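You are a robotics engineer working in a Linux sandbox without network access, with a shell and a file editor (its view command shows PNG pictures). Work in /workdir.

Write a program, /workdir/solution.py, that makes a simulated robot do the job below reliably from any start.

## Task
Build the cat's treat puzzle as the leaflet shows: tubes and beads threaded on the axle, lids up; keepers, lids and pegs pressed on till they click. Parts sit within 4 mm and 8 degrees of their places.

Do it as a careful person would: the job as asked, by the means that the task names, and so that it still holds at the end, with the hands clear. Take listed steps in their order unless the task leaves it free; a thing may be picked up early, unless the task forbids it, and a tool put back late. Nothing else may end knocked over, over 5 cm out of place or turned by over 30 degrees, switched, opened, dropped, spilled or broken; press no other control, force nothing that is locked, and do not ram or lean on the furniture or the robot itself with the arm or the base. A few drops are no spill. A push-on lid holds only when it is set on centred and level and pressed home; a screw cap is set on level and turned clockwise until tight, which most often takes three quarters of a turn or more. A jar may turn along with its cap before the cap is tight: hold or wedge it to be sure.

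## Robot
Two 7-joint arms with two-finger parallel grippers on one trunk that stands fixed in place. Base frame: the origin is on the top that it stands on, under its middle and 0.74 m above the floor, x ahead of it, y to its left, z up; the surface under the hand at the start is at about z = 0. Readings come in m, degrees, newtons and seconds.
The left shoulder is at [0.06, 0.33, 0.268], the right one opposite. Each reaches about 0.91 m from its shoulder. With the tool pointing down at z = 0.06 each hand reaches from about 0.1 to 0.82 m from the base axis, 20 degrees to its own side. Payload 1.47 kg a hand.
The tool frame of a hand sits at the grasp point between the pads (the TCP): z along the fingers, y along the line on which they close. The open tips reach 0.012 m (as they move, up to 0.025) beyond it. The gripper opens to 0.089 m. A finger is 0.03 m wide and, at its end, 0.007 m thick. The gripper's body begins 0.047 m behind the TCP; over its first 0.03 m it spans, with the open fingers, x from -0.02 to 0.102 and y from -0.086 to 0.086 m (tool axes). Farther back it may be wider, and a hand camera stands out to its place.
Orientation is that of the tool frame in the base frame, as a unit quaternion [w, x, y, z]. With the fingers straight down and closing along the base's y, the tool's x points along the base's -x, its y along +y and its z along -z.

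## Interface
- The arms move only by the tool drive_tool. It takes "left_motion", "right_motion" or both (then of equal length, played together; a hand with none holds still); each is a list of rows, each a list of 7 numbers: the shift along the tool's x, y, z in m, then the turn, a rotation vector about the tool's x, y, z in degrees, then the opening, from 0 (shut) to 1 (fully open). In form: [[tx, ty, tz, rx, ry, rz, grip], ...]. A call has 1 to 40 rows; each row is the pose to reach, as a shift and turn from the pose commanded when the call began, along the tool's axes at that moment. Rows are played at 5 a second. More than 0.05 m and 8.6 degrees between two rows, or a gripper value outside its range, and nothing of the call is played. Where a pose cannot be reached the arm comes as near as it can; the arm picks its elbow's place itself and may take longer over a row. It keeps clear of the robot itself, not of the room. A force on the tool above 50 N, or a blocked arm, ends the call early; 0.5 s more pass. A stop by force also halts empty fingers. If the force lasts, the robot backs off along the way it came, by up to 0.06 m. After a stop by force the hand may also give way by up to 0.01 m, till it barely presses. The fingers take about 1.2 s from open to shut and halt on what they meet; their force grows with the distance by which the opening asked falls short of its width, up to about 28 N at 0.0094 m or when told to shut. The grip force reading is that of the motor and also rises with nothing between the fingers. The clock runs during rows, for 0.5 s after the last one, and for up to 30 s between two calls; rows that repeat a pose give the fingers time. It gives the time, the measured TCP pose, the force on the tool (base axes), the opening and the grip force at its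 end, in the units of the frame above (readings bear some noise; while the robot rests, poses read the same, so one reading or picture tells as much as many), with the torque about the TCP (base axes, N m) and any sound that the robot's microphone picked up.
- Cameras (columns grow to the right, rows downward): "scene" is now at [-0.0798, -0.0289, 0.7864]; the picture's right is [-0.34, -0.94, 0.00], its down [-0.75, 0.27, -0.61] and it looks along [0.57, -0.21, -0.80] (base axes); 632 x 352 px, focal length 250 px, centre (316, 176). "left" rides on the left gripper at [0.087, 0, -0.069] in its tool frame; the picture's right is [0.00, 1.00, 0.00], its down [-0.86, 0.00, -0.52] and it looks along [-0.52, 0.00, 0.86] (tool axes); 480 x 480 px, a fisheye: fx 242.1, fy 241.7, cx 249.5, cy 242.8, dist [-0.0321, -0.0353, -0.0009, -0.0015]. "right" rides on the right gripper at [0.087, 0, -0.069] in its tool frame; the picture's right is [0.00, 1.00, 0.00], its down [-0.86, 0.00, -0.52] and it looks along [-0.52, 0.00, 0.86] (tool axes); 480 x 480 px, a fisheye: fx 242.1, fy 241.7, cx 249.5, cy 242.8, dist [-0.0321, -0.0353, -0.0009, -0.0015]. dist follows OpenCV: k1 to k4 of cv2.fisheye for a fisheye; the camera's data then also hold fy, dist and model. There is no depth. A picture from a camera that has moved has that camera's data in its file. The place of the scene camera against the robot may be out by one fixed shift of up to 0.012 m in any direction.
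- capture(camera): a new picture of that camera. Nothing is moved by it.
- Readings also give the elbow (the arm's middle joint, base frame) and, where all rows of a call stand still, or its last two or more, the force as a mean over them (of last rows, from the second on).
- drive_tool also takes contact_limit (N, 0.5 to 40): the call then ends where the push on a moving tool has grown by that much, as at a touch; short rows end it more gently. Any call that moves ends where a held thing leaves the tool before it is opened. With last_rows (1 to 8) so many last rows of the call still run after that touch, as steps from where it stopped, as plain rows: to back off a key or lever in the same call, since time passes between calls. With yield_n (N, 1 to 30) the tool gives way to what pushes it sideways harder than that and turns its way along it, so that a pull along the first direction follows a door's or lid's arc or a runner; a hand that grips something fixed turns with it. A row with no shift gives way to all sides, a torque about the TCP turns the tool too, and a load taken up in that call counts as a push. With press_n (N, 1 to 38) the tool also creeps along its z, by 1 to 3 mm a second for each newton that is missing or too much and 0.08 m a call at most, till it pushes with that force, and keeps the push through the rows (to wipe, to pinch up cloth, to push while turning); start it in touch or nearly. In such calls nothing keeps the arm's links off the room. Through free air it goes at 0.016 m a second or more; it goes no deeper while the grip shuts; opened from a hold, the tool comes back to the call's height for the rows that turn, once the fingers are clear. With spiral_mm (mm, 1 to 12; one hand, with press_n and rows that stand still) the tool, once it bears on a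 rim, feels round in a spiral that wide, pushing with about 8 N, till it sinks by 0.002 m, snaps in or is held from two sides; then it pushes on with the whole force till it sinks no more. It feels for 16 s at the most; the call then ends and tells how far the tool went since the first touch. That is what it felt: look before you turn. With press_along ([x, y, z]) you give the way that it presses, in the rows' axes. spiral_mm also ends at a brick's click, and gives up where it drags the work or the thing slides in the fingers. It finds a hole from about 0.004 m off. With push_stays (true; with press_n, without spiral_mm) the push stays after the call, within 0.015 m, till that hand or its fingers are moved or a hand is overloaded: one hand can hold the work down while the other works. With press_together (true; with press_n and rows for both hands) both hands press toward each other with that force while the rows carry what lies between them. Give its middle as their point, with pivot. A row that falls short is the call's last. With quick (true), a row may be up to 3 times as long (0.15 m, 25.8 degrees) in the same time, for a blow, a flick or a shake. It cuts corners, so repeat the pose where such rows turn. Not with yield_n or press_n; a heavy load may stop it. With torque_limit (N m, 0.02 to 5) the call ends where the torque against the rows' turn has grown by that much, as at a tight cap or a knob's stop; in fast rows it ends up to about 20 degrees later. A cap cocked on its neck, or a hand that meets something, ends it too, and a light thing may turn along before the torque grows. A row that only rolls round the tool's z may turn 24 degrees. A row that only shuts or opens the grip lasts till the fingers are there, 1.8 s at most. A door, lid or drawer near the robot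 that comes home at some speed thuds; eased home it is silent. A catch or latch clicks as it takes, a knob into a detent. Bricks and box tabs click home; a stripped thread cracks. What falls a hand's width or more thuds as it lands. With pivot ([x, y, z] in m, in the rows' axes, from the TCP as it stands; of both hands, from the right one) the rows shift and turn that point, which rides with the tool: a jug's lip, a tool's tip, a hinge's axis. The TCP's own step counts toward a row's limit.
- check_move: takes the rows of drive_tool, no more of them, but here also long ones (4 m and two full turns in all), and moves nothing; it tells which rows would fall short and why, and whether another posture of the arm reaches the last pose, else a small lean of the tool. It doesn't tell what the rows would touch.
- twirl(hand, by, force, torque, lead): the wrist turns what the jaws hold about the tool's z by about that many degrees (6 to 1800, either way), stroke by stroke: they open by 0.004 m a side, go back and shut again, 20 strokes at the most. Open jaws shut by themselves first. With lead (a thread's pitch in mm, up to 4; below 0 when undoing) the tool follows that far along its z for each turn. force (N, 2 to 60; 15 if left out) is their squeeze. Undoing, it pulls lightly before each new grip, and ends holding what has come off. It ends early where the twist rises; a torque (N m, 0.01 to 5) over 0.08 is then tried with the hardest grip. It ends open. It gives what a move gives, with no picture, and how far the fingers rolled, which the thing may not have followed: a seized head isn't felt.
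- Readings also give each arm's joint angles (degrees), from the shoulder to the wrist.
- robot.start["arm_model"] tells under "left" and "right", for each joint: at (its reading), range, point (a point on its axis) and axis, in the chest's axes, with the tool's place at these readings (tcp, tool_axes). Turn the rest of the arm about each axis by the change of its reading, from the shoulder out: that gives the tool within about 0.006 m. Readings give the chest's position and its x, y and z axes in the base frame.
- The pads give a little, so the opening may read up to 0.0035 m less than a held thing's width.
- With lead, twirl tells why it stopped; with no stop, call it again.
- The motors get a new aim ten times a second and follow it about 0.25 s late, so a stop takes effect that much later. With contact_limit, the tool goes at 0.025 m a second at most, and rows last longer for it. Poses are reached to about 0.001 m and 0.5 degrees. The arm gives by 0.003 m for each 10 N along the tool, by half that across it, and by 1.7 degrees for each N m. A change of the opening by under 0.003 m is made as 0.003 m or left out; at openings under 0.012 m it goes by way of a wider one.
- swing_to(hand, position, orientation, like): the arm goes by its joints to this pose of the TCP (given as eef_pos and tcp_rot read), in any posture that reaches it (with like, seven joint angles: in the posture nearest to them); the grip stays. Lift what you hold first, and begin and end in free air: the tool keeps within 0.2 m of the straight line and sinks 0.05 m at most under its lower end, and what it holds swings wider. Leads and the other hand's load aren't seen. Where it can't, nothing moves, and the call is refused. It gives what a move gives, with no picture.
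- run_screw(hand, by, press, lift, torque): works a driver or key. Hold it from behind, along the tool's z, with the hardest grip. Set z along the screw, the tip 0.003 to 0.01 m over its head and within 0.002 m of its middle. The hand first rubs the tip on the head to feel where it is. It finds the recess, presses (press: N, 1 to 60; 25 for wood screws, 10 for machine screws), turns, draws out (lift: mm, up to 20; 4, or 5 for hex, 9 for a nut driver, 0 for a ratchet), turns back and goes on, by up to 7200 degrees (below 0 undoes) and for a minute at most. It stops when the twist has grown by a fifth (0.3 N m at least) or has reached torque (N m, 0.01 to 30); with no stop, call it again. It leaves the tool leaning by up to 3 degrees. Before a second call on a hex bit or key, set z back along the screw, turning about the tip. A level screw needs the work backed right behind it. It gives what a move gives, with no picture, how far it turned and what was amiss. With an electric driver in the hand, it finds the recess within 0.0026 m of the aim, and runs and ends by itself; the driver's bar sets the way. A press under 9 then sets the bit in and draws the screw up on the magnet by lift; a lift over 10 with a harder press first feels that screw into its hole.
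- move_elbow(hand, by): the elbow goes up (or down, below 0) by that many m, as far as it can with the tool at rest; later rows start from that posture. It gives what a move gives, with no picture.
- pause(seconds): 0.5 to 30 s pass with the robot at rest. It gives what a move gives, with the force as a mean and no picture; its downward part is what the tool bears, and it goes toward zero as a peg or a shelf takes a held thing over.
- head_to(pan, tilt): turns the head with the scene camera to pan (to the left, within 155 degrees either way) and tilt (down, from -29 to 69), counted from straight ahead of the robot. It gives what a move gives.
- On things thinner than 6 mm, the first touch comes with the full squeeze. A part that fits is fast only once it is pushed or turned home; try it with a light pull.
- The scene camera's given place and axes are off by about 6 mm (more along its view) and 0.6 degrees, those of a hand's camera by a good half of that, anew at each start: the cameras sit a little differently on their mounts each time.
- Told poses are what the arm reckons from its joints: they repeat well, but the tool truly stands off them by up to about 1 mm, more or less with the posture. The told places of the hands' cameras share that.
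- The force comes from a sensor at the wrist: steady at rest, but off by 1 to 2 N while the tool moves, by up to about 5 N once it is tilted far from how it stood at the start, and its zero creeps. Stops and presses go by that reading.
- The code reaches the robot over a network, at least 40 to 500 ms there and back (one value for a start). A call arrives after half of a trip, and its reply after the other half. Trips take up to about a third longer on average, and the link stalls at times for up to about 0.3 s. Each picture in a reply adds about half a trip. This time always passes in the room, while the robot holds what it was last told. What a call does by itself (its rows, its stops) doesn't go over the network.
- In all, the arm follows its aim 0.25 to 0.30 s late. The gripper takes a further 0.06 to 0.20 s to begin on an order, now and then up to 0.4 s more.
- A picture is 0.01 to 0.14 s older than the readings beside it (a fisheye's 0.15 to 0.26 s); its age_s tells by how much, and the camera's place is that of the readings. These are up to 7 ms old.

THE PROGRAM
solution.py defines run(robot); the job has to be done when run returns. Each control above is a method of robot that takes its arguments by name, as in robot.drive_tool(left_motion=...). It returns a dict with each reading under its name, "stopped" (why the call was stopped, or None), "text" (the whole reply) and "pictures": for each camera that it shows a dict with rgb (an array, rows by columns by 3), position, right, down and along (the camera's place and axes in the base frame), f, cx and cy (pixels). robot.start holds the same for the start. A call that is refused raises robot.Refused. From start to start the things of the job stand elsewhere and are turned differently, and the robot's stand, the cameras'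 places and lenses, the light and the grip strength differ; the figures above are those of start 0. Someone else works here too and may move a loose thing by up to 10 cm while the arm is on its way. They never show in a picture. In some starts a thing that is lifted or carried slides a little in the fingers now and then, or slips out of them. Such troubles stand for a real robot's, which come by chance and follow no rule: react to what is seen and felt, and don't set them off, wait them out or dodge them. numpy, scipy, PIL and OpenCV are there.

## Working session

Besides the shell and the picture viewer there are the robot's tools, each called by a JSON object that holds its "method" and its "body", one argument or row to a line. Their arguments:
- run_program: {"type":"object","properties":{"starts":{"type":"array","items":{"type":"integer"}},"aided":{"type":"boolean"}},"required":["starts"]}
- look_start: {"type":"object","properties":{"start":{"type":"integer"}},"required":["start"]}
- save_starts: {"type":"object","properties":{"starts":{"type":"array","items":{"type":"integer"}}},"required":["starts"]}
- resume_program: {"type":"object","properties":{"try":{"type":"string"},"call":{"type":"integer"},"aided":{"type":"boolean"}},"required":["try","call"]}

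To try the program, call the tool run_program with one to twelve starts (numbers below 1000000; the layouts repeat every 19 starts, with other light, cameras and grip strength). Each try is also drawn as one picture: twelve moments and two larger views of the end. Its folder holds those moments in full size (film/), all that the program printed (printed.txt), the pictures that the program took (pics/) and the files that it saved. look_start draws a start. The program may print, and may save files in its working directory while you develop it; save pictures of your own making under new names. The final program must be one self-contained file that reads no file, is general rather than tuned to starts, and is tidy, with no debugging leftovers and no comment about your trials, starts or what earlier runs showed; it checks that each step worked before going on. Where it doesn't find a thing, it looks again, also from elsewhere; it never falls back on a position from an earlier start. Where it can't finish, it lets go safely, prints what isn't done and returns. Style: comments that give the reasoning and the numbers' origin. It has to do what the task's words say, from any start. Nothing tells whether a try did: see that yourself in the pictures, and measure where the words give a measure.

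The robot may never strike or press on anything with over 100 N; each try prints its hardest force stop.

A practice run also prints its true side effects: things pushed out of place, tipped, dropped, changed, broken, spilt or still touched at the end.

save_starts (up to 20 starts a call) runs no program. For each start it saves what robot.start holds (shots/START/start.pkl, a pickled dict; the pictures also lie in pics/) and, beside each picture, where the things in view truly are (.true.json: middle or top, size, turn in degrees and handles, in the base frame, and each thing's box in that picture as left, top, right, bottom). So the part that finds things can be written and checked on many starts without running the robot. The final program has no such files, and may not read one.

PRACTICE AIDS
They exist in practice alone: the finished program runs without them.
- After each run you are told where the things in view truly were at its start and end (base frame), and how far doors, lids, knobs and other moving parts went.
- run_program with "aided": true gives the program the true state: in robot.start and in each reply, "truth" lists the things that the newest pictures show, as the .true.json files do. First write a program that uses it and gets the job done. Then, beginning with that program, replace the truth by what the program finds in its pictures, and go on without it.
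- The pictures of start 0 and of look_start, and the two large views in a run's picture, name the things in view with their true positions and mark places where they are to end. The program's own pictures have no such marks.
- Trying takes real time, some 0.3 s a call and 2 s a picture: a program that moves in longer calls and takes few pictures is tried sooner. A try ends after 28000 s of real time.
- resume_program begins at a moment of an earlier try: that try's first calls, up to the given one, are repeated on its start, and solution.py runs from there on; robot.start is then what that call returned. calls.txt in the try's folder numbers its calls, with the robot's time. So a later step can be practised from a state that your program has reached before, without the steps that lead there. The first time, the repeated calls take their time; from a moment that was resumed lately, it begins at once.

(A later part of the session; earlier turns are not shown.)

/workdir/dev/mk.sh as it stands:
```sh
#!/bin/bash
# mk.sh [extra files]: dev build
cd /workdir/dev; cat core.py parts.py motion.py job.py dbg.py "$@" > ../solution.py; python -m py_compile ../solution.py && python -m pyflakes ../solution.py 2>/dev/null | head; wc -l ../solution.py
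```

```bash
cd /workdir/dev; ./mk.sh; cat parts.py motion.py
```

```text
2062 ../solution.py


# ---------------------------------------------------------------- the kit
# Sizes in mm, as measured on the parts. A part's origin is the middle of its foot, z up; the fingers close along y.

TOP, MAT, PLATE_TOP = LEVELS = 0.0, 0.008, 0.015
WOOD, TEAL = tint(26, 20, 0.15, 0.3), tint(175, 22, 0.12, 0.28)


class Part:
    """A kind of part in one way of resting. It looks the same when turned by period degrees (0: by any angle).
    The fingers hold it width wide, with the TCP at pinch (or as low as their tips allow) and at one of the pitches.
    It is seen by its patches, or by those in aslant when it leans."""

    def __init__(self, name, solids, patches, width=0, pinch=(0, 0, 0), pitches=(0, -15, -30), period=180):
        self.name, self.solids, self.patches, self.period = name, solids, patches, period
        self.width, self.pinch, self.pitches = width * MM, np.array(pinch) * MM, pitches
        self.skin = thinned(np.vstack([solid.skin for solid in solids]), 0.004)
        self.height = max(solid.corners[:, 2].max() for solid in solids)
        self.kind, self.attitudes, self.aslant = self, [self], patches
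        self.righted = self.tip = None

    def turned(self, R):
        """The part turned by R, and its old frame in the new one."""
        corners = np.vstack([solid.corners for solid in self.solids]) @ R.T
        tip = Pose(-corners.min(0) - np.ptp(corners, axis=0) * (0.5, 0.5, 0), R)
        return [solid.moved(tip) for solid in self.solids], tip

    def tipped(self, width, yaw=0, by=90, patches=None, period=360, **grip):
        """The part fallen over: turned by yaw, then tipped towards x. Tipping it back about y rights it."""
        solids, tip = self.turned(turn(Y, by) @ turn(Z, yaw))
        part = Part(self.name, solids, patches or [Patch(solids, self.patches[0].colour)], width, period=period, **grip)
        part.kind, part.righted, part.tip = self.kind, self, tip
        self.kind.attitudes.append(part)
        return part

    def find(self, views, around, radius, count, leaning):
        """Parts that rest this way at about the height of around, level or perhaps leaning on something,
        in pictures from two sides: their poses and matches."""
        shapes = [standing(around[2] * Z, yaw) for yaw in range(0, self.period or 1, 15)]
        spin, found = 20 if self.period else 0, []

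        def level(pose, z):
            return refine(self.patches, views, standing([*pose.p[:2], z], pose.yaw), (3, 3, 0, 0, 0, spin), reaches=(4, 2))
        for guess in search(self.patches[0], views, around, radius, shapes, count) + [Pose(around)]:
            pose, match = likeliest(refine(self.patches, views, standing(guess.p, guess.yaw + by), (4, 4, 5, 0, 0, spin))
                                    for by in range(0, self.period or 1, 20))
            fits = [level(pose, self.ground(views, pose))]
            if leaning and match > 0.25 and fits[0][1] < 0.85:
                middle = Pose(pose * self.patches[0].middle)
                leans = [np.eye(3)] + [turn(turn(Z, way) @ X, 25) for way in range(0, 360, 60)]
                pose, match = likeliest(refine(self.aslant, views, middle * Pose(R=lean) * middle.inverse() * pose,
                                               (4, 4, 6, 12, 12, spin), reaches=(7, 4, 3, 2)) for lean in leans)
                pose = pose.shifted(max(TOP - (pose * self.skin)[:, 2].min(), 0) * Z)
                # Three more unknowns fit anything somewhat better, so that has to be by a good margin.
                fits += [(pose, match - 0.1), level(pose, min(LEVELS, key=lambda z: abs(z - pose.p[2])))]
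            found.append(likeliest(fits))
        return found

    def ground(self, views, pose):
        """The height of what lies under it, told by the colour 5 mm around it."""
        a = np.radians(np.arange(0, 360, 10))
        ring = np.c_[np.cos(a), np.sin(a), 0 * a]
        ring *= np.minimum(self.skin.max(0) + 0.005, 0.07) / abs(ring).max(1)[:, None]
        colours = []
        for view in views:
            hidden = [solid.blocks(pose.inverse() * view.eye.p, ring) for solid in self.solids]
            colours += list(view.sample(view.project(standing([*pose.p[:2], MAT], pose.yaw) * ring))[~np.any(hidden, 0)])
        colours = np.array(colours or [(0, 0, 0)], np.float32)
        return TOP if WOOD(colours).mean() > 0.7 else PLATE_TOP if TEAL(colours).mean() > 0.5 else MAT

    def ledges(self, views, pose):
        """Points on the mats within 7 cm of it: what no view shows as wood, where it isn't in the way itself."""
        line = np.arange(-0.07, 0.071, 0.004)
        places = np.stack(np.broadcast_arrays(pose.p[0] + line[:, None], pose.p[1] + line, MAT), -1)
        back, wood, seen = pose.inverse(), False, False
        for view in views:
            hidden = [solid.blocks(back * view.eye.p, back * places.reshape(-1, 3)) for solid in self.solids]
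            free = cv2.dilate(np.any(hidden, 0).reshape(places.shape[:2]).astype(np.uint8), np.ones((3, 3))) == 0
            wood, seen = wood | free & (WOOD(view.sample(view.project(places))) > 0.3), seen | free
        return list(places[cv2.morphologyEx((seen & ~wood).astype(np.uint8), cv2.MORPH_OPEN, np.ones((3, 3))) > 0])

    def check(self, view, pose):
        """A resting part's pose and match in a picture from close by. The hand looks along a tube's hubs,
        which then don't stand out from it, so nothing tells how that is turned."""
        spin = 4 if self.period and self not in TUBES else 0
        return refine(self.patches, [view], pose, (4, 4, 0, 0, 0, spin), reaches=(9, 4, 2))

    def clear_of_floor(self, hold):
        """A pose of the hand in the part's frame, raised until the fingertips are 1.5 mm above the floor."""
        return hold.shifted(max(0, 0.0015 - (hold * fingertips(self.width))[:, 2].min()) * Z)

    def hold(self, yaw, pitch):
        return self.clear_of_floor(tool(turn(Z, yaw if self.period < 360 else 0) @ self.pinch, yaw, pitch))

    def turning_holds(self):
        """Holds for righting it. Near the top the hand can lean by 30 degrees to the camera's side and by 70 to the
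        other; so it takes the part leaning one way and sets it down leaning the other."""
        holds = [self.tip * self.clear_of_floor(self.tip.inverse() * self.hold(0, pitch)) for pitch in (30, 20)]
        return [standing((0, 0, 0), yaw) * hold for hold in holds for yaw in range(0, 360, self.period or 30)]


class Makeshift(Part):
    """A part just as it lies, for fingers that close on it across yaw."""

    def __init__(self, part, pose, yaw):
        solids, tip = part.turned(turn(Z, -yaw) @ pose.R)
        patches = [Patch([solid.moved(tip) for solid in patch.solids], patch.colour) for patch in part.aslant]
        super().__init__(part.name, solids, patches, period=360)
        self.kind, self.pose = part.kind, pose * tip.inverse()
        self.width = 2 * max(solid.corners[:, 1].max() for solid in solids)

    def rated_holds(self):
        """Holds in which both pads reach 3 mm past its widest spots, and those lie about opposite each other.
        Each comes with a cost: for that skew, and for being shallow, off its middle or leaning."""
        points = np.vstack([solid.skin for solid in self.solids])
        spots = [points[side * points[:, 1] > self.width / 2 - 0.0006] for side in (-1, 1)]
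        tips, deepest = fingertips(self.width), max(0.0015, self.height - 0.04)
        reach = max(points[:, 0].max() / MM - 10, 11)
        asides = np.linspace(-reach, reach, 2 * round(reach / 7) + 1)
        for yaw, pitch, aside, raised in product((0, 180), (0, -20, 20, -40), asides, (0, 4, 8, 12, 18)):
            ends = tool((0, 0, 0), yaw, pitch) * tips
            hold = tool((aside * MM - ends[:, 0].mean(), 0, deepest + raised * MM - ends[:, 2].min()), yaw, pitch)
            a, b = (q[(abs(q[:, 0]) < 0.012) & (q[:, 2] < tips[0, 2] - 0.003), ::2] for q in map(hold.inverse().__mul__, spots))
            skew = cKDTree(a).query(b)[0].min() / self.width if len(a) and len(b) else np.inf
            if skew < 0.4:
                yield 100 * skew + raised + abs(aside) + abs(pitch) / 4, hold


class Rod(Part):
    """The axle, its line at height line above its origin. Steel mirrors the wood, so only its highlight stands out:
    7 mm wide, 2.5 mm above its line, 2 mm short of its ends. The patch is that at the tip."""

    def __init__(self, line, **grip):
        tip = Patch([lathe([(80, 3.4), (115.5, 3.4)], 0, (0, 0, line + 2.5))], greyness,
                    covers=[lathe([(70, 7), (92, 7)], 0, (0, 0, line))])
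        super().__init__("axle", [lathe([(-117.5, 5), (117.5, 5)], 0, (0, 0, line))], [tip], width=10, **grip)
        self.line = line * MM * Z

    def find(self, views, around, radius, count, leaning):
        pose, _ = trace(views, self.line + (*around[:2], MAT), radius, np.arange(-90, 90, 2.0), 0.003)
        pose.p[2] = self.ground(views, pose.shifted(-self.line)) + self.line[2]
        pose, match = trace(views, pose.p, 0.015, pose.yaw + np.arange(-2, 2.1, 0.4), 0.001)
        return [(pose.shifted(-self.line), match)]

    def check(self, view, pose):
        """Only the hand that leans over its end sees all of it, and so can tell its place along its length."""
        seen, match = trace([view], pose.p + self.line, 0.03, pose.yaw + np.arange(-2, 2.1, 0.25), 0.0007)
        if self is not AXLE:
            seen = seen * Pose(seen.inverse() * pose.p * X)
        return seen.shifted(-self.line), match


def disc(axis, at, radius):
    return lathe([(0, radius), (0.1, radius)], axis, at)


def plain(name, solids, colour, **grip):
    return Part(name, solids, [Patch(solids, colour)], **grip)


def tube(x=0):
    """x runs along the hubs."""
    return [lathe([(0, 18.5), (3, 19.7), (88, 19.8)], at=(x, 0, 0)), lathe([(x - 28, 8.8), (x + 28, 8.8)], 0, HUB / MM)]


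class Train(Part):
    """The axle with its tubes and beads pushed together, as one part. Its origin is the green tube's."""

    def __init__(self):
        tubes = {part: tube(75 * place) for part, place in TUBES.items()}
        solids = sum(tubes.values(), [lathe([(-117.5, 5), (117.5, 5)], 0, HUB / MM)])
        solids += [lathe([(x - 9.5, 9.2), (x + 9.5, 9.2)], 0, HUB / MM) for x in (-37.5, 37.5)]
        patches = [Patch(own, part.patches[0].colour, covers=[solid for solid in solids[1:] if solid not in own])
                   for part, own in tubes.items()]
        super().__init__("threaded axle", solids, patches, width=40, pinch=(0, 0, 60), pitches=(0,), period=360)

    def find(self, views, around, radius, count, leaning):
        """Tube by tube, since the outer ones may have been dragged apart."""
        green = likeliest(GREEN.find(views, around, radius, count, False))
        orange, purple = (likeliest(part.find(views, green[0].p, 0.13, count, False)) for part in (ORANGE, PURPLE))
        x, y, _ = purple[0].p - orange[0].p
        return [(standing(green[0].p, np.degrees(np.arctan2(y, x))), (green[1] + orange[1] + purple[1]) / 3)]


HUB = np.array([0, 0, 64.4]) * MM
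# Places on the base (mm), by the leaflet. The base's x runs along the axle, from the orange tube to the purple one.
SOCKET, AXLE_HEIGHT, TUBE_PITCH = np.array([115.5, 50, 15]) * MM, 0.125, 0.076
STUDS = np.array([(-120, -68, 15), (-72, -36, 15), (-24, -68, 15), (24, -36, 15)]) * MM
RING = np.array([100, -52, 15]) * MM
SOCKETS = [box((x - 12, x + 12), (26, 74), (15, 41)) for x in (-115.5, 115.5)]
KNOBS = [lathe([(0, 4), (9, 4)], at=stud / MM) for stud in STUDS]
KNOBS += [box((23, 27), (-3, 3), (0, 7)).moved(standing(RING, yaw)) for yaw in range(0, 360, 15)]
# The plate's sides fade into their shadow, so only its top face is traced.
BASE = Part("base", [slab(120, 70, [(0, 30), (15, 30)])] + SOCKETS + KNOBS,
            [Patch([slab(120, 70, [(13.6, 30), (15, 28.6)])], tealness, covers=SOCKETS)])
POST = box((-20, 20), (-8, 8), (0, 128))
UPRIGHT = Part("upright", [POST], [Patch([POST], whiteness, lit=8)], width=16, pinch=(0, 0, 100))
KEEPER = plain("keeper", [box((-11.3, 11.3), (-23.3, 23.3), (0, 14.5))], blueness, width=47)
LID = Part("lid", [lathe([(0, 23), (13, 23)])],
           [Patch([lathe([(11.8, 23), (13, 23)])], whiteness),
            Patch([disc(2, (x, 0, 13), 4.6) for x in (-8.7, 8.7)], darkness)], width=46)
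PEG = plain("peg", [lathe([(0, 9.85), (12, 10.45), (30, 9.5), (44, 6.4)])], tint(49, 13, 0.42, 0.58), width=21, period=0)
BEAD = plain("bead", [lathe([(0, 9.2), (19, 9.2)])], tint(1, 12, 0.28, 0.44),
             width=18.4, pinch=(-7, 0, 0), pitches=(-45,), period=0)
CUP = plain("cup", [lathe([(0, 21.2), (6, 21.2)]), lathe([(6, 21.2), (34.5, 28)])], pinkness,
            width=55.5, pinch=(0, 0, 31), period=0)
ORANGE, GREEN, PURPLE = (plain(name + " tube", tube(), colour, width=40, pinch=(0, 0, 60)) for name, colour in
                         (("orange", orangeness), ("green", tint(95, 28, 0.28, 0.44)), ("purple", purpleness)))
TUBES = {GREEN: 0, ORANGE: -1, PURPLE: 1}
TRAIN = Train()
AXLE = Rod(15, pinch=(-114, 0, 15), pitches=(-30,))
STRAY_AXLE = Rod(5)
STRAY_AXLE.kind = AXLE
AXLE.attitudes.append(STRAY_AXLE)
# What stays on the mats: the uprights' holders and the axle's cradles.
STANDS = {UPRIGHT: [box((-24, 24), (-12, 12), (0, 15))], AXLE: [box((x - 5, x + 5), (-9, 9), (0, 18)) for x in (-70, 70)]}

# The ways in which a part may come to rest when it is dropped.
for _tube in TUBES:
    _tube.tipped(56, yaw=90, pinch=(20.4, 0, 20))
PEG.tipped(21)
CUP.tipped(55.5, by=79, pinch=(14, 0, 27)).tipped(55.5, by=101, period=0)
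LID.tipped(46).tipped(46, period=180, patches=[
    LID.patches[0], Patch([disc(2, (x, 0, 6), 4.6) for x in (-8.7, 8.7)], darkness)])
for _lid in LID.attitudes:
    _lid.aslant = [Patch(_lid.solids, whiteness)] + _lid.patches[1:]
KEEPER.tipped(22.6, yaw=90)
UPRIGHT.tipped(16, pinch=(36, 0, 20))
# On their heads, these two have the outline that they have on their feet; only a look at their tops tells.
UPENDED = {KEEPER: KEEPER.tipped(47).tipped(47, period=180),
           UPRIGHT: UPRIGHT.tipped(40, yaw=90, pinch=(36, 0, 0)).tipped(40, period=180, pinch=(0, 0, 100))}
for _part in UPENDED:
    _part.attitudes.remove(UPENDED[_part])
# A bead on its side is threaded as it lies.
LYING_BEAD = BEAD.tipped(18.4, period=180, pinch=(-7, 0, 0))
LYING_BEAD.righted = None

# A frame at the axle's free end, x pointing back along it.
AXLE_TIP = Pose(AXLE.line + 0.1175 * X, turn(Z, 180))
# What is threaded: a frame in the middle of the bore, x along it, and the bore's length.
BORES = {**{part: (Pose(HUB), 0.056) for part in TUBES},
         BEAD: (Pose(0.0095 * Z, turn(Z, 180) @ turn(Y, 90)), 0.019), LYING_BEAD: (Pose(0.0092 * Z), 0.019)}


# ---------------------------------------------------------------- the hands

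FULL_OPENING = 0.0887
DOWN = np.diag([1.0, -1.0, -1.0])
# The hand camera's place and line of sight in the tool's frame; pitched by OVERHEAD it looks straight down.
CAMERA, SIGHT, OVERHEAD = np.array([0.087, 0, -0.069]), unit(np.array([-0.52, 0, 0.855])), -31


class Mishap(Exception):
    """Something went wrong that another attempt may put right."""


def tool(p, yaw, pitch=0.0):
    """A hand pointing down, its camera side towards yaw; pitch leans the fingers away from the camera."""
    return Pose(p, turn(Z, yaw) @ turn(Y, pitch) @ DOWN)


def sighting(at, distance, R):
    """The hand, turned by R, with at in the middle of its camera's picture."""
    return Pose(at - R @ (SIGHT * distance + CAMERA), R)


def looking(at, distance, yaw, pitch=OVERHEAD):
    return sighting(at, distance, tool(at, yaw, pitch).R)


def heading(pose):
    """The yaw of tool(), read from the line on which the fingers close."""
    return np.degrees(np.arctan2(pose.R[0, 1], -pose.R[1, 1]))


def fingertips(opening):
    """The fingers' four end corners. They swing on links 55 mm long: 12 mm beyond the TCP when open, 24 when shut."""
    reach = np.sqrt(0.055 ** 2 - (opening / 2 - 0.0089) ** 2) - 0.030
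    return np.array([(x, y * opening / 2, reach) for x in (-0.015, 0.015) for y in (-1, 1)])


def hand_shape(opening):
    """Body, fingers and knuckles in the tool's frame, a little larger than they look from the camera."""
    inner, end = opening / 2 / MM + 1.2, fingertips(opening)[0, 2] / MM
    solids = [box((-25, 35), (-70, 70), (-75, -49))]
    for side in (-1, 1):
        solids.append(Solid([(x, side * (inner + y), end + z) for x in (-17, 17)
                             for y, z in ((0, 1), (7, 1), (12, -20), (15, -45), (0, -60))]))
        solids.append(Solid([(x, side * y, z) for x in (-19, 19)
                             for y, z in ((inner, end - 36), (inner + 18, end - 36), (inner + 42, -50), (5, -55))]))
    return solids


OPEN_FINGERS = Patch([box((-13.6, 15.3), (side * 44.35, side * 52), (-26, 10)) for side in (-1, 1)], darkness, lit=-10)
CAMERA_AND_WRIST = [box((35, 102), (-30, 30), (-110, -47)), box((-30, 35), (-55, 55), (-110, -75)),
                    lathe([(-240, 48), (-110, 48)])]


class Hand:
    def __init__(self, robot, side, rest):
        self.robot, self.side, self.rest = robot, side, rest
        self.model = robot.start["arm_model"][side]
        self.chest = np.array(robot.start["chest position"])
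        self.shoulder = self.chest + self.model["point"][1]
        self.mount, self.balance = np.zeros(6), colour_balance(robot.start["pictures"][side]["rgb"])
        self.load, self.in_hand, self.held_width, self.clicked = None, None, 0, False
        self.read(robot.start)
        self.opening = min(self.width, FULL_OPENING)
        self.aim = self.pose

    def read(self, reply):
        w, *xyz = reply[self.side + "_tcp_rot"]
        self.pose = Pose(reply[self.side + "_eef_pos"], Rotation.from_quat([*xyz, w]).as_matrix())
        self.force = np.array(reply[self.side + "_wrist_force"])
        self.width = reply[self.side + "_gripper_width"]
        self.elbow = np.array(reply[self.side + "_elbow"])
        # Passing over the shoulder can leave its first and third joints half a turn round, near the first one's stop.
        self.twisted = abs(reply[self.side + "_joint angles"][2]) > 80
        self.reply = reply
        self.clicked |= reply.get("heard") == "snap"
        if self.load:
            self.load.pose = self.pose * self.in_hand
            # The pads give by up to 3.5 mm, so only fingers that have closed further have lost the part.
            if self.width < self.held_width - 0.0055 or "left the tool" in (reply["stopped"] or ""):
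                lost, self.load = self.load, None
                lost.known = False
                raise Mishap(f"the {lost.part.name} slipped out of the fingers")
        return reply

    def shape(self, opening=None):
        return hand_shape(opening or max(self.width, self.opening)) + CAMERA_AND_WRIST

    def overlap(self):
        """How far the load's top stands above the fingertips, and so how far it could slide without dropping."""
        return self.load.skin[:, 2].max() - (self.pose * fingertips(self.width))[:, 2].min()

    def calm(self):
        """The arm creeps on after a move, and a picture is up to 0.26 s older than the place it is given."""
        self.read(self.robot.pause(seconds=0.7))

    def picture(self):
        view = View(self.robot.capture(camera=self.side)["pictures"][self.side], self.pose, self.mount, self.balance)
        view.screens.append((hand_shape(self.width), self.pose, [OPEN_FINGERS]))
        return view

    def kinematics(self, joints):
        """The tool's pose, and each joint's point and axis, at these joint angles."""
        chain, points, axes = Pose(self.chest), [], []
        for point, axis, by in zip(self.model["point"], self.model["axis"], joints - self.model["at"]):
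            points.append(chain * point)
            axes.append(chain.R @ axis)
            spin = turn(unit(np.array(axis)), by)
            chain = chain * Pose(point - spin @ point, spin)
        hand = Pose(self.model["tcp"], nearest_rotation(np.array(self.model["tool_axes"]).T))
        return chain * hand, np.array(points), np.array(axes)

    def elbow_up(self, goal):
        """Joint angles for goal with the elbow high (third joint straight), and how far they miss it."""
        joints = np.array([0.0, 10, 0, 90, 0, 80, 0])
        low, high = np.array(self.model["range"]).T
        moving = [0, 1, 3, 4, 5, 6]
        for _ in range(60):
            pose, points, axes = self.kinematics(joints)
            miss = np.r_[goal.p - pose.p, 0.3 * Rotation.from_matrix(goal.R @ pose.R.T).as_rotvec()]
            if np.linalg.norm(miss) < 1e-4:
                break
            rates = np.r_[np.cross(axes, pose.p - points).T, 0.3 * axes.T][:, moving]
            step = np.linalg.solve(rates.T @ rates + 2e-4 * np.eye(6), rates.T @ miss)
            joints[moving] += np.degrees(step) * min(1, 0.3 / abs(step).max())
            joints[:6] = np.clip(joints, low, high)[:6]
        return joints, np.linalg.norm(miss)

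    def reaches(self, goal, roll=160):
        """With 15 mm to spare, and short of the ends of the elbow's and the wrist's ranges.
        Stretched any further, the upper arm would come down on the easel."""
        joints, miss = self.elbow_up(goal.shifted(0.015 * unit((goal.p - self.shoulder) * (1, 1, 0))))
        return miss < 5e-4 and 45 < joints[3] < 170 and abs(joints[6]) < roll

    def at_ease(self, goal):
        """In reach and with the wrist bent: to get past a straight wrist, the arm swings its elbow far down."""
        return self.reaches(goal) and self.elbow_up(goal)[0][5] > 10

    def wrist_room(self, goal, points):
        """The sixth joint's housing stands off the tool's axis: about 190 mm long and 100 thick."""
        _, joints, axes = self.kinematics(self.elbow_up(goal)[0])
        return min(np.linalg.norm(points - joints[5] - along * axes[5], axis=1).min() for along in (-0.045, 0, 0.045)) - 0.05

    def nearest(self, pose):
        """pose, drawn towards the middle of the arm's range until it is in reach."""
        for _ in range(20):
            if self.reaches(pose, roll=np.inf):
                break
            pose = pose.shifted(0.02 * unit((self.shoulder + 0.4 * X - pose.p) * (1, 1, 0)))
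        return pose

    def roll(self, pose):
        """The heading, counted from the direction in which the arm reaches out."""
        x, y, _ = pose.p - self.shoulder
        return wrap(heading(pose) - np.degrees(np.arctan2(y, x)))

    def bearing(self, pose):
        """The heading, counted so that it never jumps within the wrist's range."""
        x, y, _ = pose.p - self.shoulder
        return np.degrees(np.arctan2(y, x)) + self.roll(pose)

    def path(self, start, goal, step):
        """Poses on a straight line. The hand turns about the vertical, which keeps a load upright. Where its pitch
        changes anyway, it rolls about itself instead, which keeps the wrist from swinging out of reach."""
        by = self.bearing(goal) - self.bearing(start)
        lean = Rotation.from_matrix(goal.R @ start.R.T @ turn(Z, -by)).as_rotvec(degrees=True)
        if np.linalg.norm(lean) < 10:
            def turned(k):
                return turn(Z, by * (k - 1)) @ turn(lean, k) @ turn(Z, by) @ start.R
        else:
            lean = Rotation.from_matrix(goal.R @ turn(Z, by) @ start.R.T).as_rotvec(degrees=True)

            def turned(k):
                return turn(lean, k) @ start.R @ turn(Z, -by * k)
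        swept = Rotation.from_matrix([turned(k + 0.01) @ turned(k).T for k in (0, 0.5, 1)]).magnitude().max() / 0.01
        count = int(max(1, np.ceil(np.linalg.norm(goal.p - start.p) / step), np.ceil(np.degrees(swept) / 8)))
        return [Pose(start.p + (goal.p - start.p) * k, turned(k)) for k in np.arange(1, count + 1) / count]

    def drive(self, poses, **options):
        rows = [self.aim.inverse() * pose for pose in poses]
        rows = [[*row.p, *Rotation.from_matrix(row.R).as_rotvec(degrees=True), self.opening / FULL_OPENING] for row in rows]
        self.aim = poses[-1]
        return self.read(self.robot.drive_tool(**{self.side + "_motion": np.array(rows).tolist()}, **options))

    def follow(self, stations, step=None, **feeling):
        """Through free air; returns whether the hand got to the last of the stations.
        The elbow sinks as the hand turns, so it is brought up again after every 70 degrees."""
        step = step or (0.03 if self.load else 0.045)
        poses = [self.pose]
        for station in stations:
            poses += self.path(poses[-1], station, step)
        turned = np.cumsum(Rotation.from_matrix([a.R.T @ b.R for a, b in zip(poses, poses[1:])]).magnitude())
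        stages = np.degrees(turned) // 70 + np.arange(len(turned)) // 40
        self.aim = self.pose
        for stage in np.unique(stages):
            if stage:
                self.raise_elbow()
            if self.drive(list(compress(poses[1:], stages == stage)), **feeling)["stopped"]:
                self.raise_elbow()
                if feeling:
                    return False
                raise Mishap(f"the {self.side} arm was stopped on its way")
        return self.is_at(stations[-1], 0.006)

    def is_at(self, goal, within):
        """A turn counts by how far it moves the wrist, 0.12 m away."""
        miss = self.pose.inverse() * goal
        return max(np.linalg.norm(miss.p), 0.12 * Rotation.from_matrix(miss.R).magnitude()) < within

    def move(self, *goals, step=None):
        """Each goal is held for a row, so that no corner is cut."""
        if not self.follow([goal for goal in goals for _ in range(2)], step):
            raise Mishap(f"the {self.side} arm fell short")

    def touch(self, goal, step=0.003):
        """Slowly towards goal. Returns how far short of it the hand met something."""
        self.aim = self.pose
        way = unit(goal.p - self.pose.p)
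        self.drive(self.path(self.pose, goal, max(step, np.linalg.norm(goal.p - self.pose.p) / 38)) + [goal], contact_limit=4)
        self.aim = self.pose
        return (goal.p - self.pose.p) @ way

    def steer(self, aim):
        """A step in touch with something, where the arm stays behind its aim. The last rows give a mean force."""
        self.drive(self.path(self.aim, aim, 0.004) + [aim] * 2)

    def grip(self, opening):
        self.opening = opening
        self.drive([self.aim] * 2)

    def swing(self, goal):
        x, y, z, w = Rotation.from_matrix(goal.R).as_quat()
        self.read(self.robot.swing_to(hand=self.side, position=goal.p.tolist(), orientation=[w, x, y, z],
                                      like=self.elbow_up(goal)[0].tolist()))
        self.aim = self.pose

    def straighten(self):
        """Back to the posture with the elbow high. The hand strays on the way, so this is done well above everything."""
        x, y, z = self.pose.p
        high = self.nearest(Pose((max(x, 0.48), y, 0.33), self.pose.R))
        self.follow([self.pose.shifted(max(0.3 - z, 0) * Z), high])
        self.swing(high)

    def raise_elbow(self):
        """Left to itself the elbow sinks sideways, which makes the arm soft and brings it near the easel."""
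        sunk = self.kinematics(self.elbow_up(self.pose)[0])[1][3, 2] - self.elbow[2]
        if sunk > 0.02:
            self.read(self.robot.move_elbow(hand=self.side, by=float(sunk)))
```

```bash
cd /workdir/dev; sed -n 1,480p job.py
```

```text
# ---------------------------------------------------------------- the job

# Where the hands search: the middle of the top, and its right and left thirds with the parts that lie there.
MIDDLE = np.array([0.53, -0.2, PLATE_TOP])
RIGHT_SIDE, RIGHT_KIT = np.array([0.54, -0.56, MAT]), [UPRIGHT] * 2 + [KEEPER] * 2 + [PEG] * 4 + [BEAD] * 2 + [CUP]
LEFT_SIDE, LEFT_KIT = np.array([0.55, 0.13, MAT]), [AXLE, PURPLE, GREEN, ORANGE] + [LID] * 3
# Bare wood that both hands reach, between the left mat and the robot.
BARE = np.array([0.29, 0.18, TOP])
TOUR = [np.array([x, y, MAT]) for x in (0.48, 0.66) for y in (-0.6, -0.33, -0.06, 0.2)] + [BARE]
# Distance, yaw and pitch of the views of the base from which each camera's mount is worked out.
CALIBRATION = {"right": [(0.28, 0, -25), (0.25, 90, -15), (0.2, 45, 15), (0.25, -80, -15), (0.18, 0, -20)],
               "left": [(0.28, 0, -20), (0.28, 80, 0), (0.2, 20, -10), (0.27, -100, -31), (0.25, -50, -35)]}
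# Offsets in steps for feeling round an opening that was missed: the aim itself, then two rings.
FEEL = np.array([(0, 0)] + [(r * np.cos(a), r * np.sin(a)) for r in (1, 2) for a in np.arange(6 * r) * np.pi / (3 * r)])


class Thing:
    """One of the kit's parts. home is where it was first found, seat its place on the base once it is there.
    snags are points beside it that the fingers have to keep clear of, as seen or felt."""

    def __init__(self, part, pose):
        self.part, self.pose, self.known, self.snags = part, pose, False, []
        self.home = self.seat = self.taken_from = None

    @property
    def skin(self):
        return self.pose * self.part.skin

    @property
    def spot(self):
        """The place under its middle, no lower than a mat."""
        skin = self.skin
        return np.r_[(skin.min(0) + skin.max(0))[:2] / 2, max(skin[:, 2].min(), MAT)]

    @property
    def askew(self):
        return self.pose.tilt > 3 or min(abs(self.pose.p[2] - z) for z in LEVELS) > 0.003

    def holds(self, towards, pitches=None):
        """The hand's poses for taking it, in its own frame: first those at the first pitch and a heading near towards."""
        pitches = pitches or self.part.pitches
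        options = sorted((abs(wrap(self.pose.yaw + yaw - towards)) + 4 * abs(pitch - pitches[0]), yaw, pitch)
                         for yaw in range(0, 360, min(self.part.period, 180) or 15) for pitch in pitches)
        return [self.part.hold(yaw, pitch) for _, yaw, pitch in options]


class Job:
    def __init__(self, robot):
        self.left = Hand(robot, "left", tool((0.42, 0.52, 0.3), 0))
        self.right = Hand(robot, "right", tool((0.48, -0.52, 0.28), 0))
        self.base = Thing(BASE, Pose(MIDDLE))
        self.kit = [Thing(part, Pose(RIGHT_SIDE)) for part in RIGHT_KIT] + [Thing(part, Pose(LEFT_SIDE)) for part in LEFT_KIT]
        self.train = Thing(TRAIN, Pose(BARE))
        self.kit.append(self.train)
        self.threaded, self.tube_places = [], {}
        self.axle = self.loose(AXLE)[0]
        self.bench, self.spots = None, []
        # The left corner of the easel's foot; until it is measured, as far out as it could be.
        self.easel = 0.37, 0.06

    def loose(self, part):
        return [thing for thing in self.kit if thing.part.kind is part and not thing.seat and thing not in self.threaded]

    def other(self, hand):
        return self.left if hand is self.right else self.right

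    def free_hands(self, thing):
        """The empty hands, the one nearer to thing first."""
        return sorted((hand for hand in (self.right, self.left) if not hand.load),
                      key=lambda hand: np.linalg.norm(hand.shoulder - thing.pose.p))

    # ------------------------------------------------------------ getting about

    def clutter(self, hand, without):
        """Points on the known things and their stands, on the other hand if it has to stay,
        and on the leaflet's easel and the basin that stand before the robot."""
        other = self.other(hand)
        # The easel leans back by 25 degrees and may stand askew by 7.
        points = [[(min(self.easel[0] + 0.12 * along, 0.37) - 0.46 * z, self.easel[1] - along, z)
                   for along in np.arange(0, 0.52, 0.02) for z in np.arange(0, 0.29, 0.02)],
                  [(0.36, y, 0.1) for y in np.arange(-0.76, -0.44, 0.02)]]
        points += [thing.skin for thing in [self.base] + self.kit if thing.known and thing is not without]
        points += [thing.home * solid.skin for thing in self.kit if thing.home for solid in STANDS.get(thing.part.kind, ())]
        points += [other.pose * solid.skin for solid in other.shape() if other.load]
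        return np.vstack(points)

    def workable(self, p):
        return (0.05 if p[1] > self.easel[1] + 0.02 else self.easel[0] - 0.01) < p[0] < 0.85

    @staticmethod
    def clearance(solids, poses, points):
        near = [pose.inverse() * points[np.linalg.norm(points - pose.p, axis=1) < 0.28] for pose in poses]
        near = np.vstack(near + [[(1, 1, 1)]])
        return min(solid.distance(near).min() for solid in solids)

    def route(self, hand, goal, clear=0.015):
        """Stations on the way to goal, clear above all that lies under it. A load is kept low, so that it can't fall
        far: its way bends round what is tall, and the hand turns early or late. An empty hand goes straight,
        and higher than any part could be that was moved meanwhile."""
        start, load = hand.pose, hand.load
        chord = (goal.p - start.p) * (1, 1, 0)
        turns = [pose.R for pose in [start] + hand.path(start, goal, np.inf)]
        strides = int(np.linalg.norm(chord) / (0.027 if load else 0.04)) + 1
        count = strides + len(turns) - 1 if load else max(strides + 1, len(turns))
        line, lane = np.linspace(start.p, goal.p, count), 0.01 * np.cross(Z, unit(chord + 1e-9))
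        held = hand.in_hand * load.part.skin if load else np.zeros((1, 3))
        body = thinned(np.vstack([solid.skin for solid in hand.shape()] + [held]), 0.01)
        relief = Relief(self.clutter(hand, load), PLATE_TOP)

        def lowest(places, R):
            return relief.depth(places[..., None, :] * (1, 1, 0) + body @ R.T).max(-1) + clear

        def risk(places, R):
            """How far it would fall. Being over another part, or near the top's far edge or the easel, adds to that."""
            beneath = relief.depth(places * (1, 1, 0) + R @ held.mean(0) * (1, 1, 0))
            return lowest(places, R) + (held @ R[2]).min() + 2 * beneath + 2 * np.maximum(abs(places[:, 0] - 0.53) - 0.12, 0)

        def stations(places, turned):
            places = np.vstack([start.p, places[1:-1], goal.p])
            z = np.array([lowest(p, R) for p, R in zip(places, turned)])
            z = np.maximum(z, np.r_[start.p[2], np.zeros(count - 2), goal.p[2]] if load else np.maximum(line[:, 2], 0.18))
            # It climbs at 45 degrees and is up a stride early, as the arm cuts corners.
            gone = np.cumsum(np.linalg.norm(np.diff(places[:, :2], axis=0, prepend=places[:1, :2]), axis=1))
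            z = (z - np.maximum(abs(gone - gone[:, None]) - 0.03, 0)).max(1)
            return [Pose([*p[:2], height], R) for p, height, R in zip(places, z, turned)]
        options = [(np.inf, np.zeros(count), [turns[k] for k in np.linspace(0.5, len(turns) - 0.5, count).astype(int)])]
        for lead in np.unique(np.linspace(0, strides - 1, 5).astype(int)) if load else ():
            turned = [turns[k] for k in np.clip(np.arange(count) - lead, 0, len(turns) - 1)]
            lanes = np.arange(-22, 23)[:, None] * lane
            offsets, cost = cheapest_lanes(np.array([risk(p + lanes, R) for p, R in zip(line, turned)]))
            options.append((cost, offsets, turned))
        for _, offsets, turned in sorted(options, key=lambda option: option[0]):
            way = stations(line + np.convolve(offsets, (0.25, 0.5, 0.25), "full")[1:-1, None] * lane, turned)
            if all(hand.at_ease(pose) for pose in way[2:-2:3]):
                break
        way = stations(np.array([hand.nearest(pose).p for pose in way]), turned)
        return way[:1] + way + way[-1:]

    def carry(self, hand, goal):
        """Slowly and by feel, since a load that slides down in the fingers would be dragged through what lies below.
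        After a touch the load is looked at, and goes on higher. Returns the goal, put right for any slide."""
        place = goal * hand.in_hand
        for clear in 0.015, 0.025, 0.04, 0.06:
            goal = self.holding(hand, place)
            if hand.follow(self.route(hand, goal, clear) + [goal] * 2, contact_limit=4):
                return goal
            self.check_load(hand, self.look(hand))
        raise Mishap(f"the {hand.load.part.name} doesn't get to its place")

    def travel(self, hand, goal):
        other = self.other(hand)
        if not other.load and goal is not hand.rest and np.linalg.norm(other.pose.p - other.rest.p) > 0.02:
            self.travel(other, other.rest)
        if hand.twisted and not hand.load:
            hand.straighten()
        if len(hand.path(hand.pose.shifted((goal.p - hand.pose.p) * Z), goal, 0.02)) > 1:
            if hand.load:
                goal = self.carry(hand, goal)
            elif not hand.follow(self.route(hand, goal)) or hand.twisted:
                hand.straighten()
                if not hand.follow(self.route(hand, goal)):
                    raise Mishap(f"the {hand.side} arm fell short")
        if not hand.is_at(goal, 0.002):
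            hand.move(goal)
        hand.raise_elbow()

    def look(self, hand, pose=None):
        if pose:
            self.travel(hand, pose)
        hand.calm()
        view = hand.picture()
        view.screens += [(thing.part.solids, thing.pose, thing.part.patches) for thing in self.kit
                         if thing.known and np.linalg.norm((thing.pose.p - view.eye.p)[:2]) < 0.25]
        return view

    def overlook(self, hand, at, distance):
        """A view from as nearly straight above as the wrist allows, with the fingers wide open and so out of the
        picture's middle. A hand with a load stays turned as it is, or the tubes could slide off the axle."""
        at = np.array([max(at[0], 0.4 if at[1] < self.easel[1] + 0.08 else 0.28), at[1], at[2]])
        x, y, _ = at - hand.shoulder
        if hand.load:
            pose = hand.nearest(sighting(at, distance, hand.pose.R))
        else:
            poses = [hand.nearest(looking(at, distance, np.degrees(np.arctan2(y, x)), pitch)) for pitch in (OVERHEAD, -20, -10)]
            pose, hand.opening = next(filter(hand.at_ease, poses), poses[-1]), FULL_OPENING
        points = self.clutter(hand, hand.load)
        while pose.p[2] < 0.3 and self.clearance(hand.shape(), [pose], points) < 0.02:
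            pose = hand.nearest(pose.shifted(0.02 * Z))
        return self.look(hand, pose)

    # ------------------------------------------------------------ finding things

    def seek_base(self, hand):
        """Its outline can't tell which way round it stands; its sockets are on the side of the robot."""
        shapes = [standing((0, 0, TOP), yaw) for yaw in range(0, 180, 6)]
        for aside, distance in ((0, 0.34), (0.06 * X, 0.38), (0.1 * Y, 0.38), (-0.1 * Y, 0.38)):
            view = self.overlook(hand, self.base.pose.p + aside, distance)
            for guess in search(BASE.patches[0], [view], self.base.pose.p, 0.2, shapes, 2):
                pose, match = refine(BASE.patches, [view], guess, (20, 20, 5, 0, 0, 8), reaches=(12, 5, 2))
                if match > 0.6:
                    return self.put_base(pose)
        raise Mishap("the base is not to be seen")

    def put_base(self, pose):
        self.base.pose, self.base.known = standing([*pose.p[:2], TOP], pose.yaw), True
        for thing in self.kit:
            if thing.seat:
                thing.pose = self.base.pose * thing.seat

    def check_base(self, hand, view):
        """Bring the base's place up to date. Returns how far it has moved."""
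        before = self.base.pose
        pose, match = refine(BASE.patches, [view], before, (5, 5, 0, 0, 0, 3))
        if match < 0.65:
            self.seek_base(hand)
            return np.inf
        self.put_base(pose)
        return np.linalg.norm(self.base.pose * SOCKET - before * SOCKET)

    def calibrate(self, hand):
        """The camera sits some 4 mm and 0.4 degrees off its told place; only the true one makes all views agree."""
        self.seek_base(hand)
        at = self.base.pose.p + PLATE_TOP * Z + (0.05 * Y if hand is self.left else 0)
        views = [self.look(hand, hand.nearest(looking(at, *sight))) for sight in CALIBRATION[hand.side]]

        def arrange(u):
            hand.mount[:] = u[:6] * np.repeat([0.004, 0.007], 3)
            pose = self.base.pose.nudged(np.r_[u[6:9] * (0.01, 0.01, 0.001), 0, 0, u[9] * 0.05])
            return [(BASE.patches[0], view, pose) for view in views] + [(OPEN_FINGERS, view, view.hand) for view in views]
        u, _ = fit(arrange, 10, (14, 8, 4, 2))
        pose = arrange(u)[0][2]
        if min(refine(BASE.patches, [view], pose, (0.1, 0, 0, 0, 0, 0), reaches=(2,))[1] for view in views) < 0.5:
            hand.mount[:] = 0
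            raise Mishap("the views of the base don't agree")
        self.put_base(pose)

    def identify(self, thing, views, around, radius, leaning):
        """Take thing to be the best fit whose place no other thing takes up, in the room or in all the pictures.
        Holes that are seen as well count for more than a bare outline that fits a little better."""
        others = [other for other in self.kit if other.known and other is not thing]
        count = 3 + sum(other.part.kind is thing.part.kind for other in others)

        def vacant(part, pose):
            core = pose * (0.7 * part.skin + 0.3 * part.skin.mean(0))
            for other in others:
                back, solids = other.pose.inverse(), other.part.solids
                sights = [(back * view.eye.p, back * core.mean(0, keepdims=True)) for view in views]
                alike = other.part.kind is part.kind and all(any(solid.blocks(*sight) for solid in solids) for sight in sights)
                if alike or np.any([solid.distance(back * core) < 0 for solid in solids], 0).mean() > 0.2:
                    return False
            # A scrap of an outline fits anywhere, so most of it has to show in one picture.
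            return max(view.shows(core, None).mean() for view in views) > 0.6
        fits = [(match + 0.1 * len(part.patches), part, pose)
                for part in (thing.part.kind.attitudes if thing.home else [thing.part])
                for pose, match in part.find(views, around, radius, count, leaning)
                if match > 0.7 and self.workable(pose.p) and vacant(part, pose)]
        thing.known = bool(fits)
        if fits:
            _, thing.part, thing.pose = max(fits, key=lambda fitted: fitted[0])
            thing.home = thing.home or thing.pose

    def sweep(self, hand, around):
        """Pairs of views from above, each with its middle: of around from several sides, then all over the top.
        Where something tall stands at around, what was dropped may lie on that."""
        perch = Relief(self.clutter(hand, None), MAT).depth(around * (1, 1, 0))
        around = np.r_[around[:2], MAT]
        tour = sorted(TOUR, key=lambda middle: np.linalg.norm(middle - around))
        pairs = [(around, Y), (around, X), *((middle, X + Y) for middle in tour), (around, X - Y)]
        if perch > 0.05:
            pairs.insert(1, (np.r_[around[:2], perch], Y))
        for middle, way in pairs:
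            yield middle, [self.overlook(hand, middle + side * 0.06 * unit(way), 0.33) for side in (-1, 1)]

    def survey(self, hand, around, things):
        for middle, views in self.sweep(hand, around):
            for thing in things:
                if not thing.known:
                    self.identify(thing, views, middle, 0.24, leaning=False)
            if all(thing.known for thing in things):
                return
        raise Mishap("not found: " + ", ".join(thing.part.name for thing in things if not thing.known))

    def examine(self, thing, leaning=False):
        """Whether it is really there, and which way up, shows only from close by."""
        at, thing.known = thing.spot, True
        views = [self.overlook(self.free_hands(thing)[0], at + side * 0.05 * Y, 0.21) for side in (-1, 1)]
        for view in views:
            view.screens = [screen for screen in view.screens if screen[1] is not thing.pose]
        self.identify(thing, views, at, 0.03, leaning)
        if thing.known and thing.part is KEEPER:
            # The brightness of its top varies by 8 % at most, that of its hollow by 13 % at least.
            top = thing.pose * (np.array(list(product(range(-8, 9, 2), range(-20, 21, 2), [14.5]))) * MM)
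            shades = [darkness(view.sample(view.project(top)))[view.shows(top, None)] for view in views]
            if any(len(shade) > 100 and shade.std() > 0.11 for shade in shades):
                thing.part = UPENDED[KEEPER]
        if thing.known:
            thing.snags += thing.part.ledges(views, thing.pose)
        return views

    def track_down(self, thing):
        """Find a thing that was moved or dropped, however it lies. Returns close views of it."""
        last = thing.part, thing.pose
        for middle, views in self.sweep(self.free_hands(thing)[0], thing.spot):
            self.identify(thing, views, middle, 0.24, leaning=True)
            if thing.known:
                views = self.examine(thing, leaning=True)
            if thing.known:
                return views
        thing.part, thing.pose = last
        raise Mishap(f"not found: {thing.part.name}")

    def find_again(self, first):
        """What moved it may have moved the loose things around it as well, and those would be in the fingers' way."""
        lost = [] if first.known else [first]
        for thing in lost:
            views = self.track_down(thing)
            for other in self.kit:
                near = other.known and other.pose.p[2] < 0.02 and np.linalg.norm(other.pose.p - thing.pose.p) < 0.15
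                if near and other not in lost + self.threaded + [self.axle] and not other.seat:
                    pose, match = likeliest(other.part.check(view, other.pose) for view in views)
                    if match < 0.5 or np.linalg.norm(pose.p - other.pose.p) > 0.004:
                        other.known = False
                        lost.append(other)

    def lay_out_bench(self):
        """The line on which the axle is threaded: its tip at the bench's origin, the rest along x. It runs aslant,
        so that the right wrist stays in front of the easel, and leaves room for the last tube at the top's left edge."""
        view = self.overlook(self.left, BARE, 0.36)
        steps, lanes = np.arange(0, 0.3, 0.002), np.arange(-0.04, 0.041, 0.01)

        def bare(way):
            places = BARE + steps[:, None] * way + lanes[:, None, None] * np.cross(Z, way)
            return np.median(steps[np.argmax(WOOD(view.sample(view.project(places))) < 0.5, axis=1)])
        left, right, ahead = bare(Y), bare(-Y), bare(X)
        if left + right < 0.33 or ahead < 0.05:
            raise Mishap("no room to thread the axle")
        self.bench = standing(BARE + (min(ahead - 0.085, 0.05), left - 0.19, 0), 100)
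        end = BARE[1] - right
        foot = np.array([[(x, end - y, TOP) for x in np.arange(0.38, 0.28, -0.002)] for y in (0.01, 0.02, 0.03)])
        white = np.median(whiteness(view.sample(view.project(foot))), 0)
        self.easel = foot[0, np.argmax(white > white.max() - 0.7), 0] + 0.003, end + 0.005
        # Level places for setting a part down: on the bench, and wherever one stood at first.
        self.spots = [self.bench * (x, y, 0) for x in np.arange(-0.06, 0.13, 0.03) for y in (0, 0.03)]
        self.spots += [thing.home.p for thing in self.kit if thing.home and thing.part not in STANDS]

    # ------------------------------------------------------------ taking and leaving

    def room(self, hand, pose, opening, width, points):
        """How much room the hand has on its way down to pose, and as it closes. A pose that the arm can't take
        at ease has none to spare, and so is a last resort."""
        if not (hand.reaches(pose) and hand.reaches(pose.shifted(0.12 * Z))):
            return -np.inf
        return min(self.clearance(hand.shape(opening), [pose.shifted(z * Z) for z in np.arange(0, 0.11, 0.02)], points),
                   self.clearance(hand_shape(width), [pose], points) + 0.002,
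                   hand.wrist_room(pose, points), np.inf if hand.at_ease(pose) else 0)

    def surroundings(self, hand, thing):
        """The clutter round thing, without the plate or mat that it lies on."""
        points = np.vstack([self.clutter(hand, thing), *thing.snags])
        return points[points[:, 2] > min(thing.skin[:, 2].min(), PLATE_TOP) + 0.002]

    def grasp(self, hand, thing, holds):
        """Room, hold and opening: the first of the holds that has 3 mm of room, or else the one with the most."""
        points, plans = self.surroundings(hand, thing), []
        for hold in holds:
            for opening in thing.part.width + np.array([0.018, 0.009]):
                plans.append((self.room(hand, thing.pose * hold, opening, thing.part.width, points), hold, opening))
                if plans[-1][0] > 0.003:
                    return plans[-1]
        return max(plans, key=lambda plan: plan[0])

    def pick(self, hand, thing, holds):
        """Hover over thing and look, until it is seen where the hand is about to take it; then close on it."""
        part = thing.part
        for _ in range(3):
            room, hold, hand.opening = self.grasp(hand, thing, holds)
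            if room == -np.inf:
                break
            pose = thing.pose * hold
            rise = thing.skin[:, 2].max() + 0.03 - (pose * fingertips(part.width))[:, 2].min()
            seen, match = part.check(self.look(hand, pose.shifted(rise * Z)), thing.pose)
            if match < 0.55:
                break
            moved, thing.pose = np.linalg.norm(seen.p - thing.pose.p), seen
            if moved < 0.008:
                return self.close_on(hand, thing, seen * hold)
        thing.known = False
        raise Mishap(f"the {part.name} is not where it seemed to be, or out of reach")

    def close_on(self, hand, thing, pose):
        part, opening = thing.part, hand.opening
        thing.known = False
        hand.move(pose.shifted((hand.pose.p[2] - pose.p[2] - 0.015) * Z))
        met = hand.touch(pose, step=0.005) > 0.003
        if not met:
            hand.grip(0)
            if isinstance(part, Makeshift) and hand.width > 0.006:
                part.width = hand.width
        if met or abs(hand.width - part.width) > 0.004:
            hand.grip(opening)
            thing.snags += list(hand.pose * fingertips(opening + 0.007))
            raise Mishap(f"the fingers met something beside the {part.name}, or didn't close on it")
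        # The fingers centre the part between them and square it up.
        yaw = heading(hand.pose)
        if part.period == 360 and abs(wrap(thing.pose.yaw - yaw)) > 90:
            yaw += 180
        held = hand.pose.inverse() * standing(thing.pose.p, yaw)
        hand.load, hand.in_hand = thing, Pose(held.p * (1, 0, 1), held.R)
        hand.held_width, hand.clicked = hand.width, False
        thing.known, thing.snags = True, []
        if not thing.seat:
            thing.taken_from = hand.pose * hand.in_hand

    def clear_out(self, thing):
        """Move a thing that lies askew or hemmed in to a free level place, by the best hold that has room."""
        around = {hand: self.surroundings(hand, thing) for hand in self.free_hands(thing)}
        parts = [Makeshift(thing.part, thing.pose, thing.pose.yaw + by) for by in range(0, 180, 15)]
        options = [(cost, part, hold) for part in parts if part.width < 0.065 for cost, hold in part.rated_holds()]
        # The hand's shape is drawn up to 2 mm too large, so even that much overlap is worth a careful try.
        plan = -0.002, None
        for _, part, hold in sorted(options, key=lambda option: option[0]):
            for hand, points in around.items():
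                pose, opening = part.pose * hold, part.width + 0.009
                if plan[0] <= 0.003 and self.clearance(hand_shape(opening), [pose], points) > plan[0]:
                    room = self.room(hand, pose, opening, part.width, points)
                    plan = max(plan, (room, hand, part, hold), key=lambda plan: plan[0])
        if not plan[1]:
            thing.known, thing.snags = False, []
            raise Mishap(f"the fingers don't get at the {thing.part.name}")
        _, hand, thing.part, hold = plan
        thing.pose = thing.part.pose
        self.pick(hand, thing, [hold])
        thing.taken_from = self.free_spot(hand)
        self.set_down(hand, thing.taken_from)
        self.make_sure(thing)

    def make_sure(self, thing):
        self.examine(thing)
        if not thing.known:
            raise Mishap(f"the {thing.part.name} didn't stay as it was set down")

    def take_by(self, hand, thing, holds):
        """Pick thing up by one of the holds. If none is free, it is first moved, by whichever hand gets at it."""
        room = self.grasp(hand, thing, holds)[0]
        if room < 0.003:
            for carrier in self.free_hands(thing):
                plain = thing.holds(0, (0, -15, -30, -40))
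                if self.grasp(carrier, thing, plain)[0] > 0.003:
                    self.pick(carrier, thing, plain)
                    self.set_down(carrier, self.free_spot(carrier, (hand, holds[0])))
                    break
            else:
                if room < 0:
                    self.clear_out(thing)
                    raise Mishap(f"the {thing.part.name} had to be moved first")
        self.pick(hand, thing, holds)

    def stand_up(self, thing):
        """Find thing if it is lost, and if it has fallen over, bring it back on its foot by quarter turns.
        Lying, its ends may look alike, so the look afterwards may well find it on its head."""
        self.find_again(thing)
        if thing.askew:
            self.clear_out(thing)
        for _ in range(6):
            part, hand = thing.part, self.free_hands(thing)[0]
            if not part.righted:
                return
            self.take_by(hand, thing, part.turning_holds())
            thing.part, hand.in_hand = part.righted, hand.in_hand * part.tip
            thing.taken_from = self.free_spot(hand)
            self.set_down(hand, thing.taken_from)
            if not thing.part.righted:
                self.make_sure(thing)
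        raise Mishap(f"the {thing.part.name} doesn't stay on its foot")

    def take(self, hand, thing, towards, pitches=None):
        self.stand_up(thing)
        self.take_by(hand, thing, thing.holds(towards, pitches))
```

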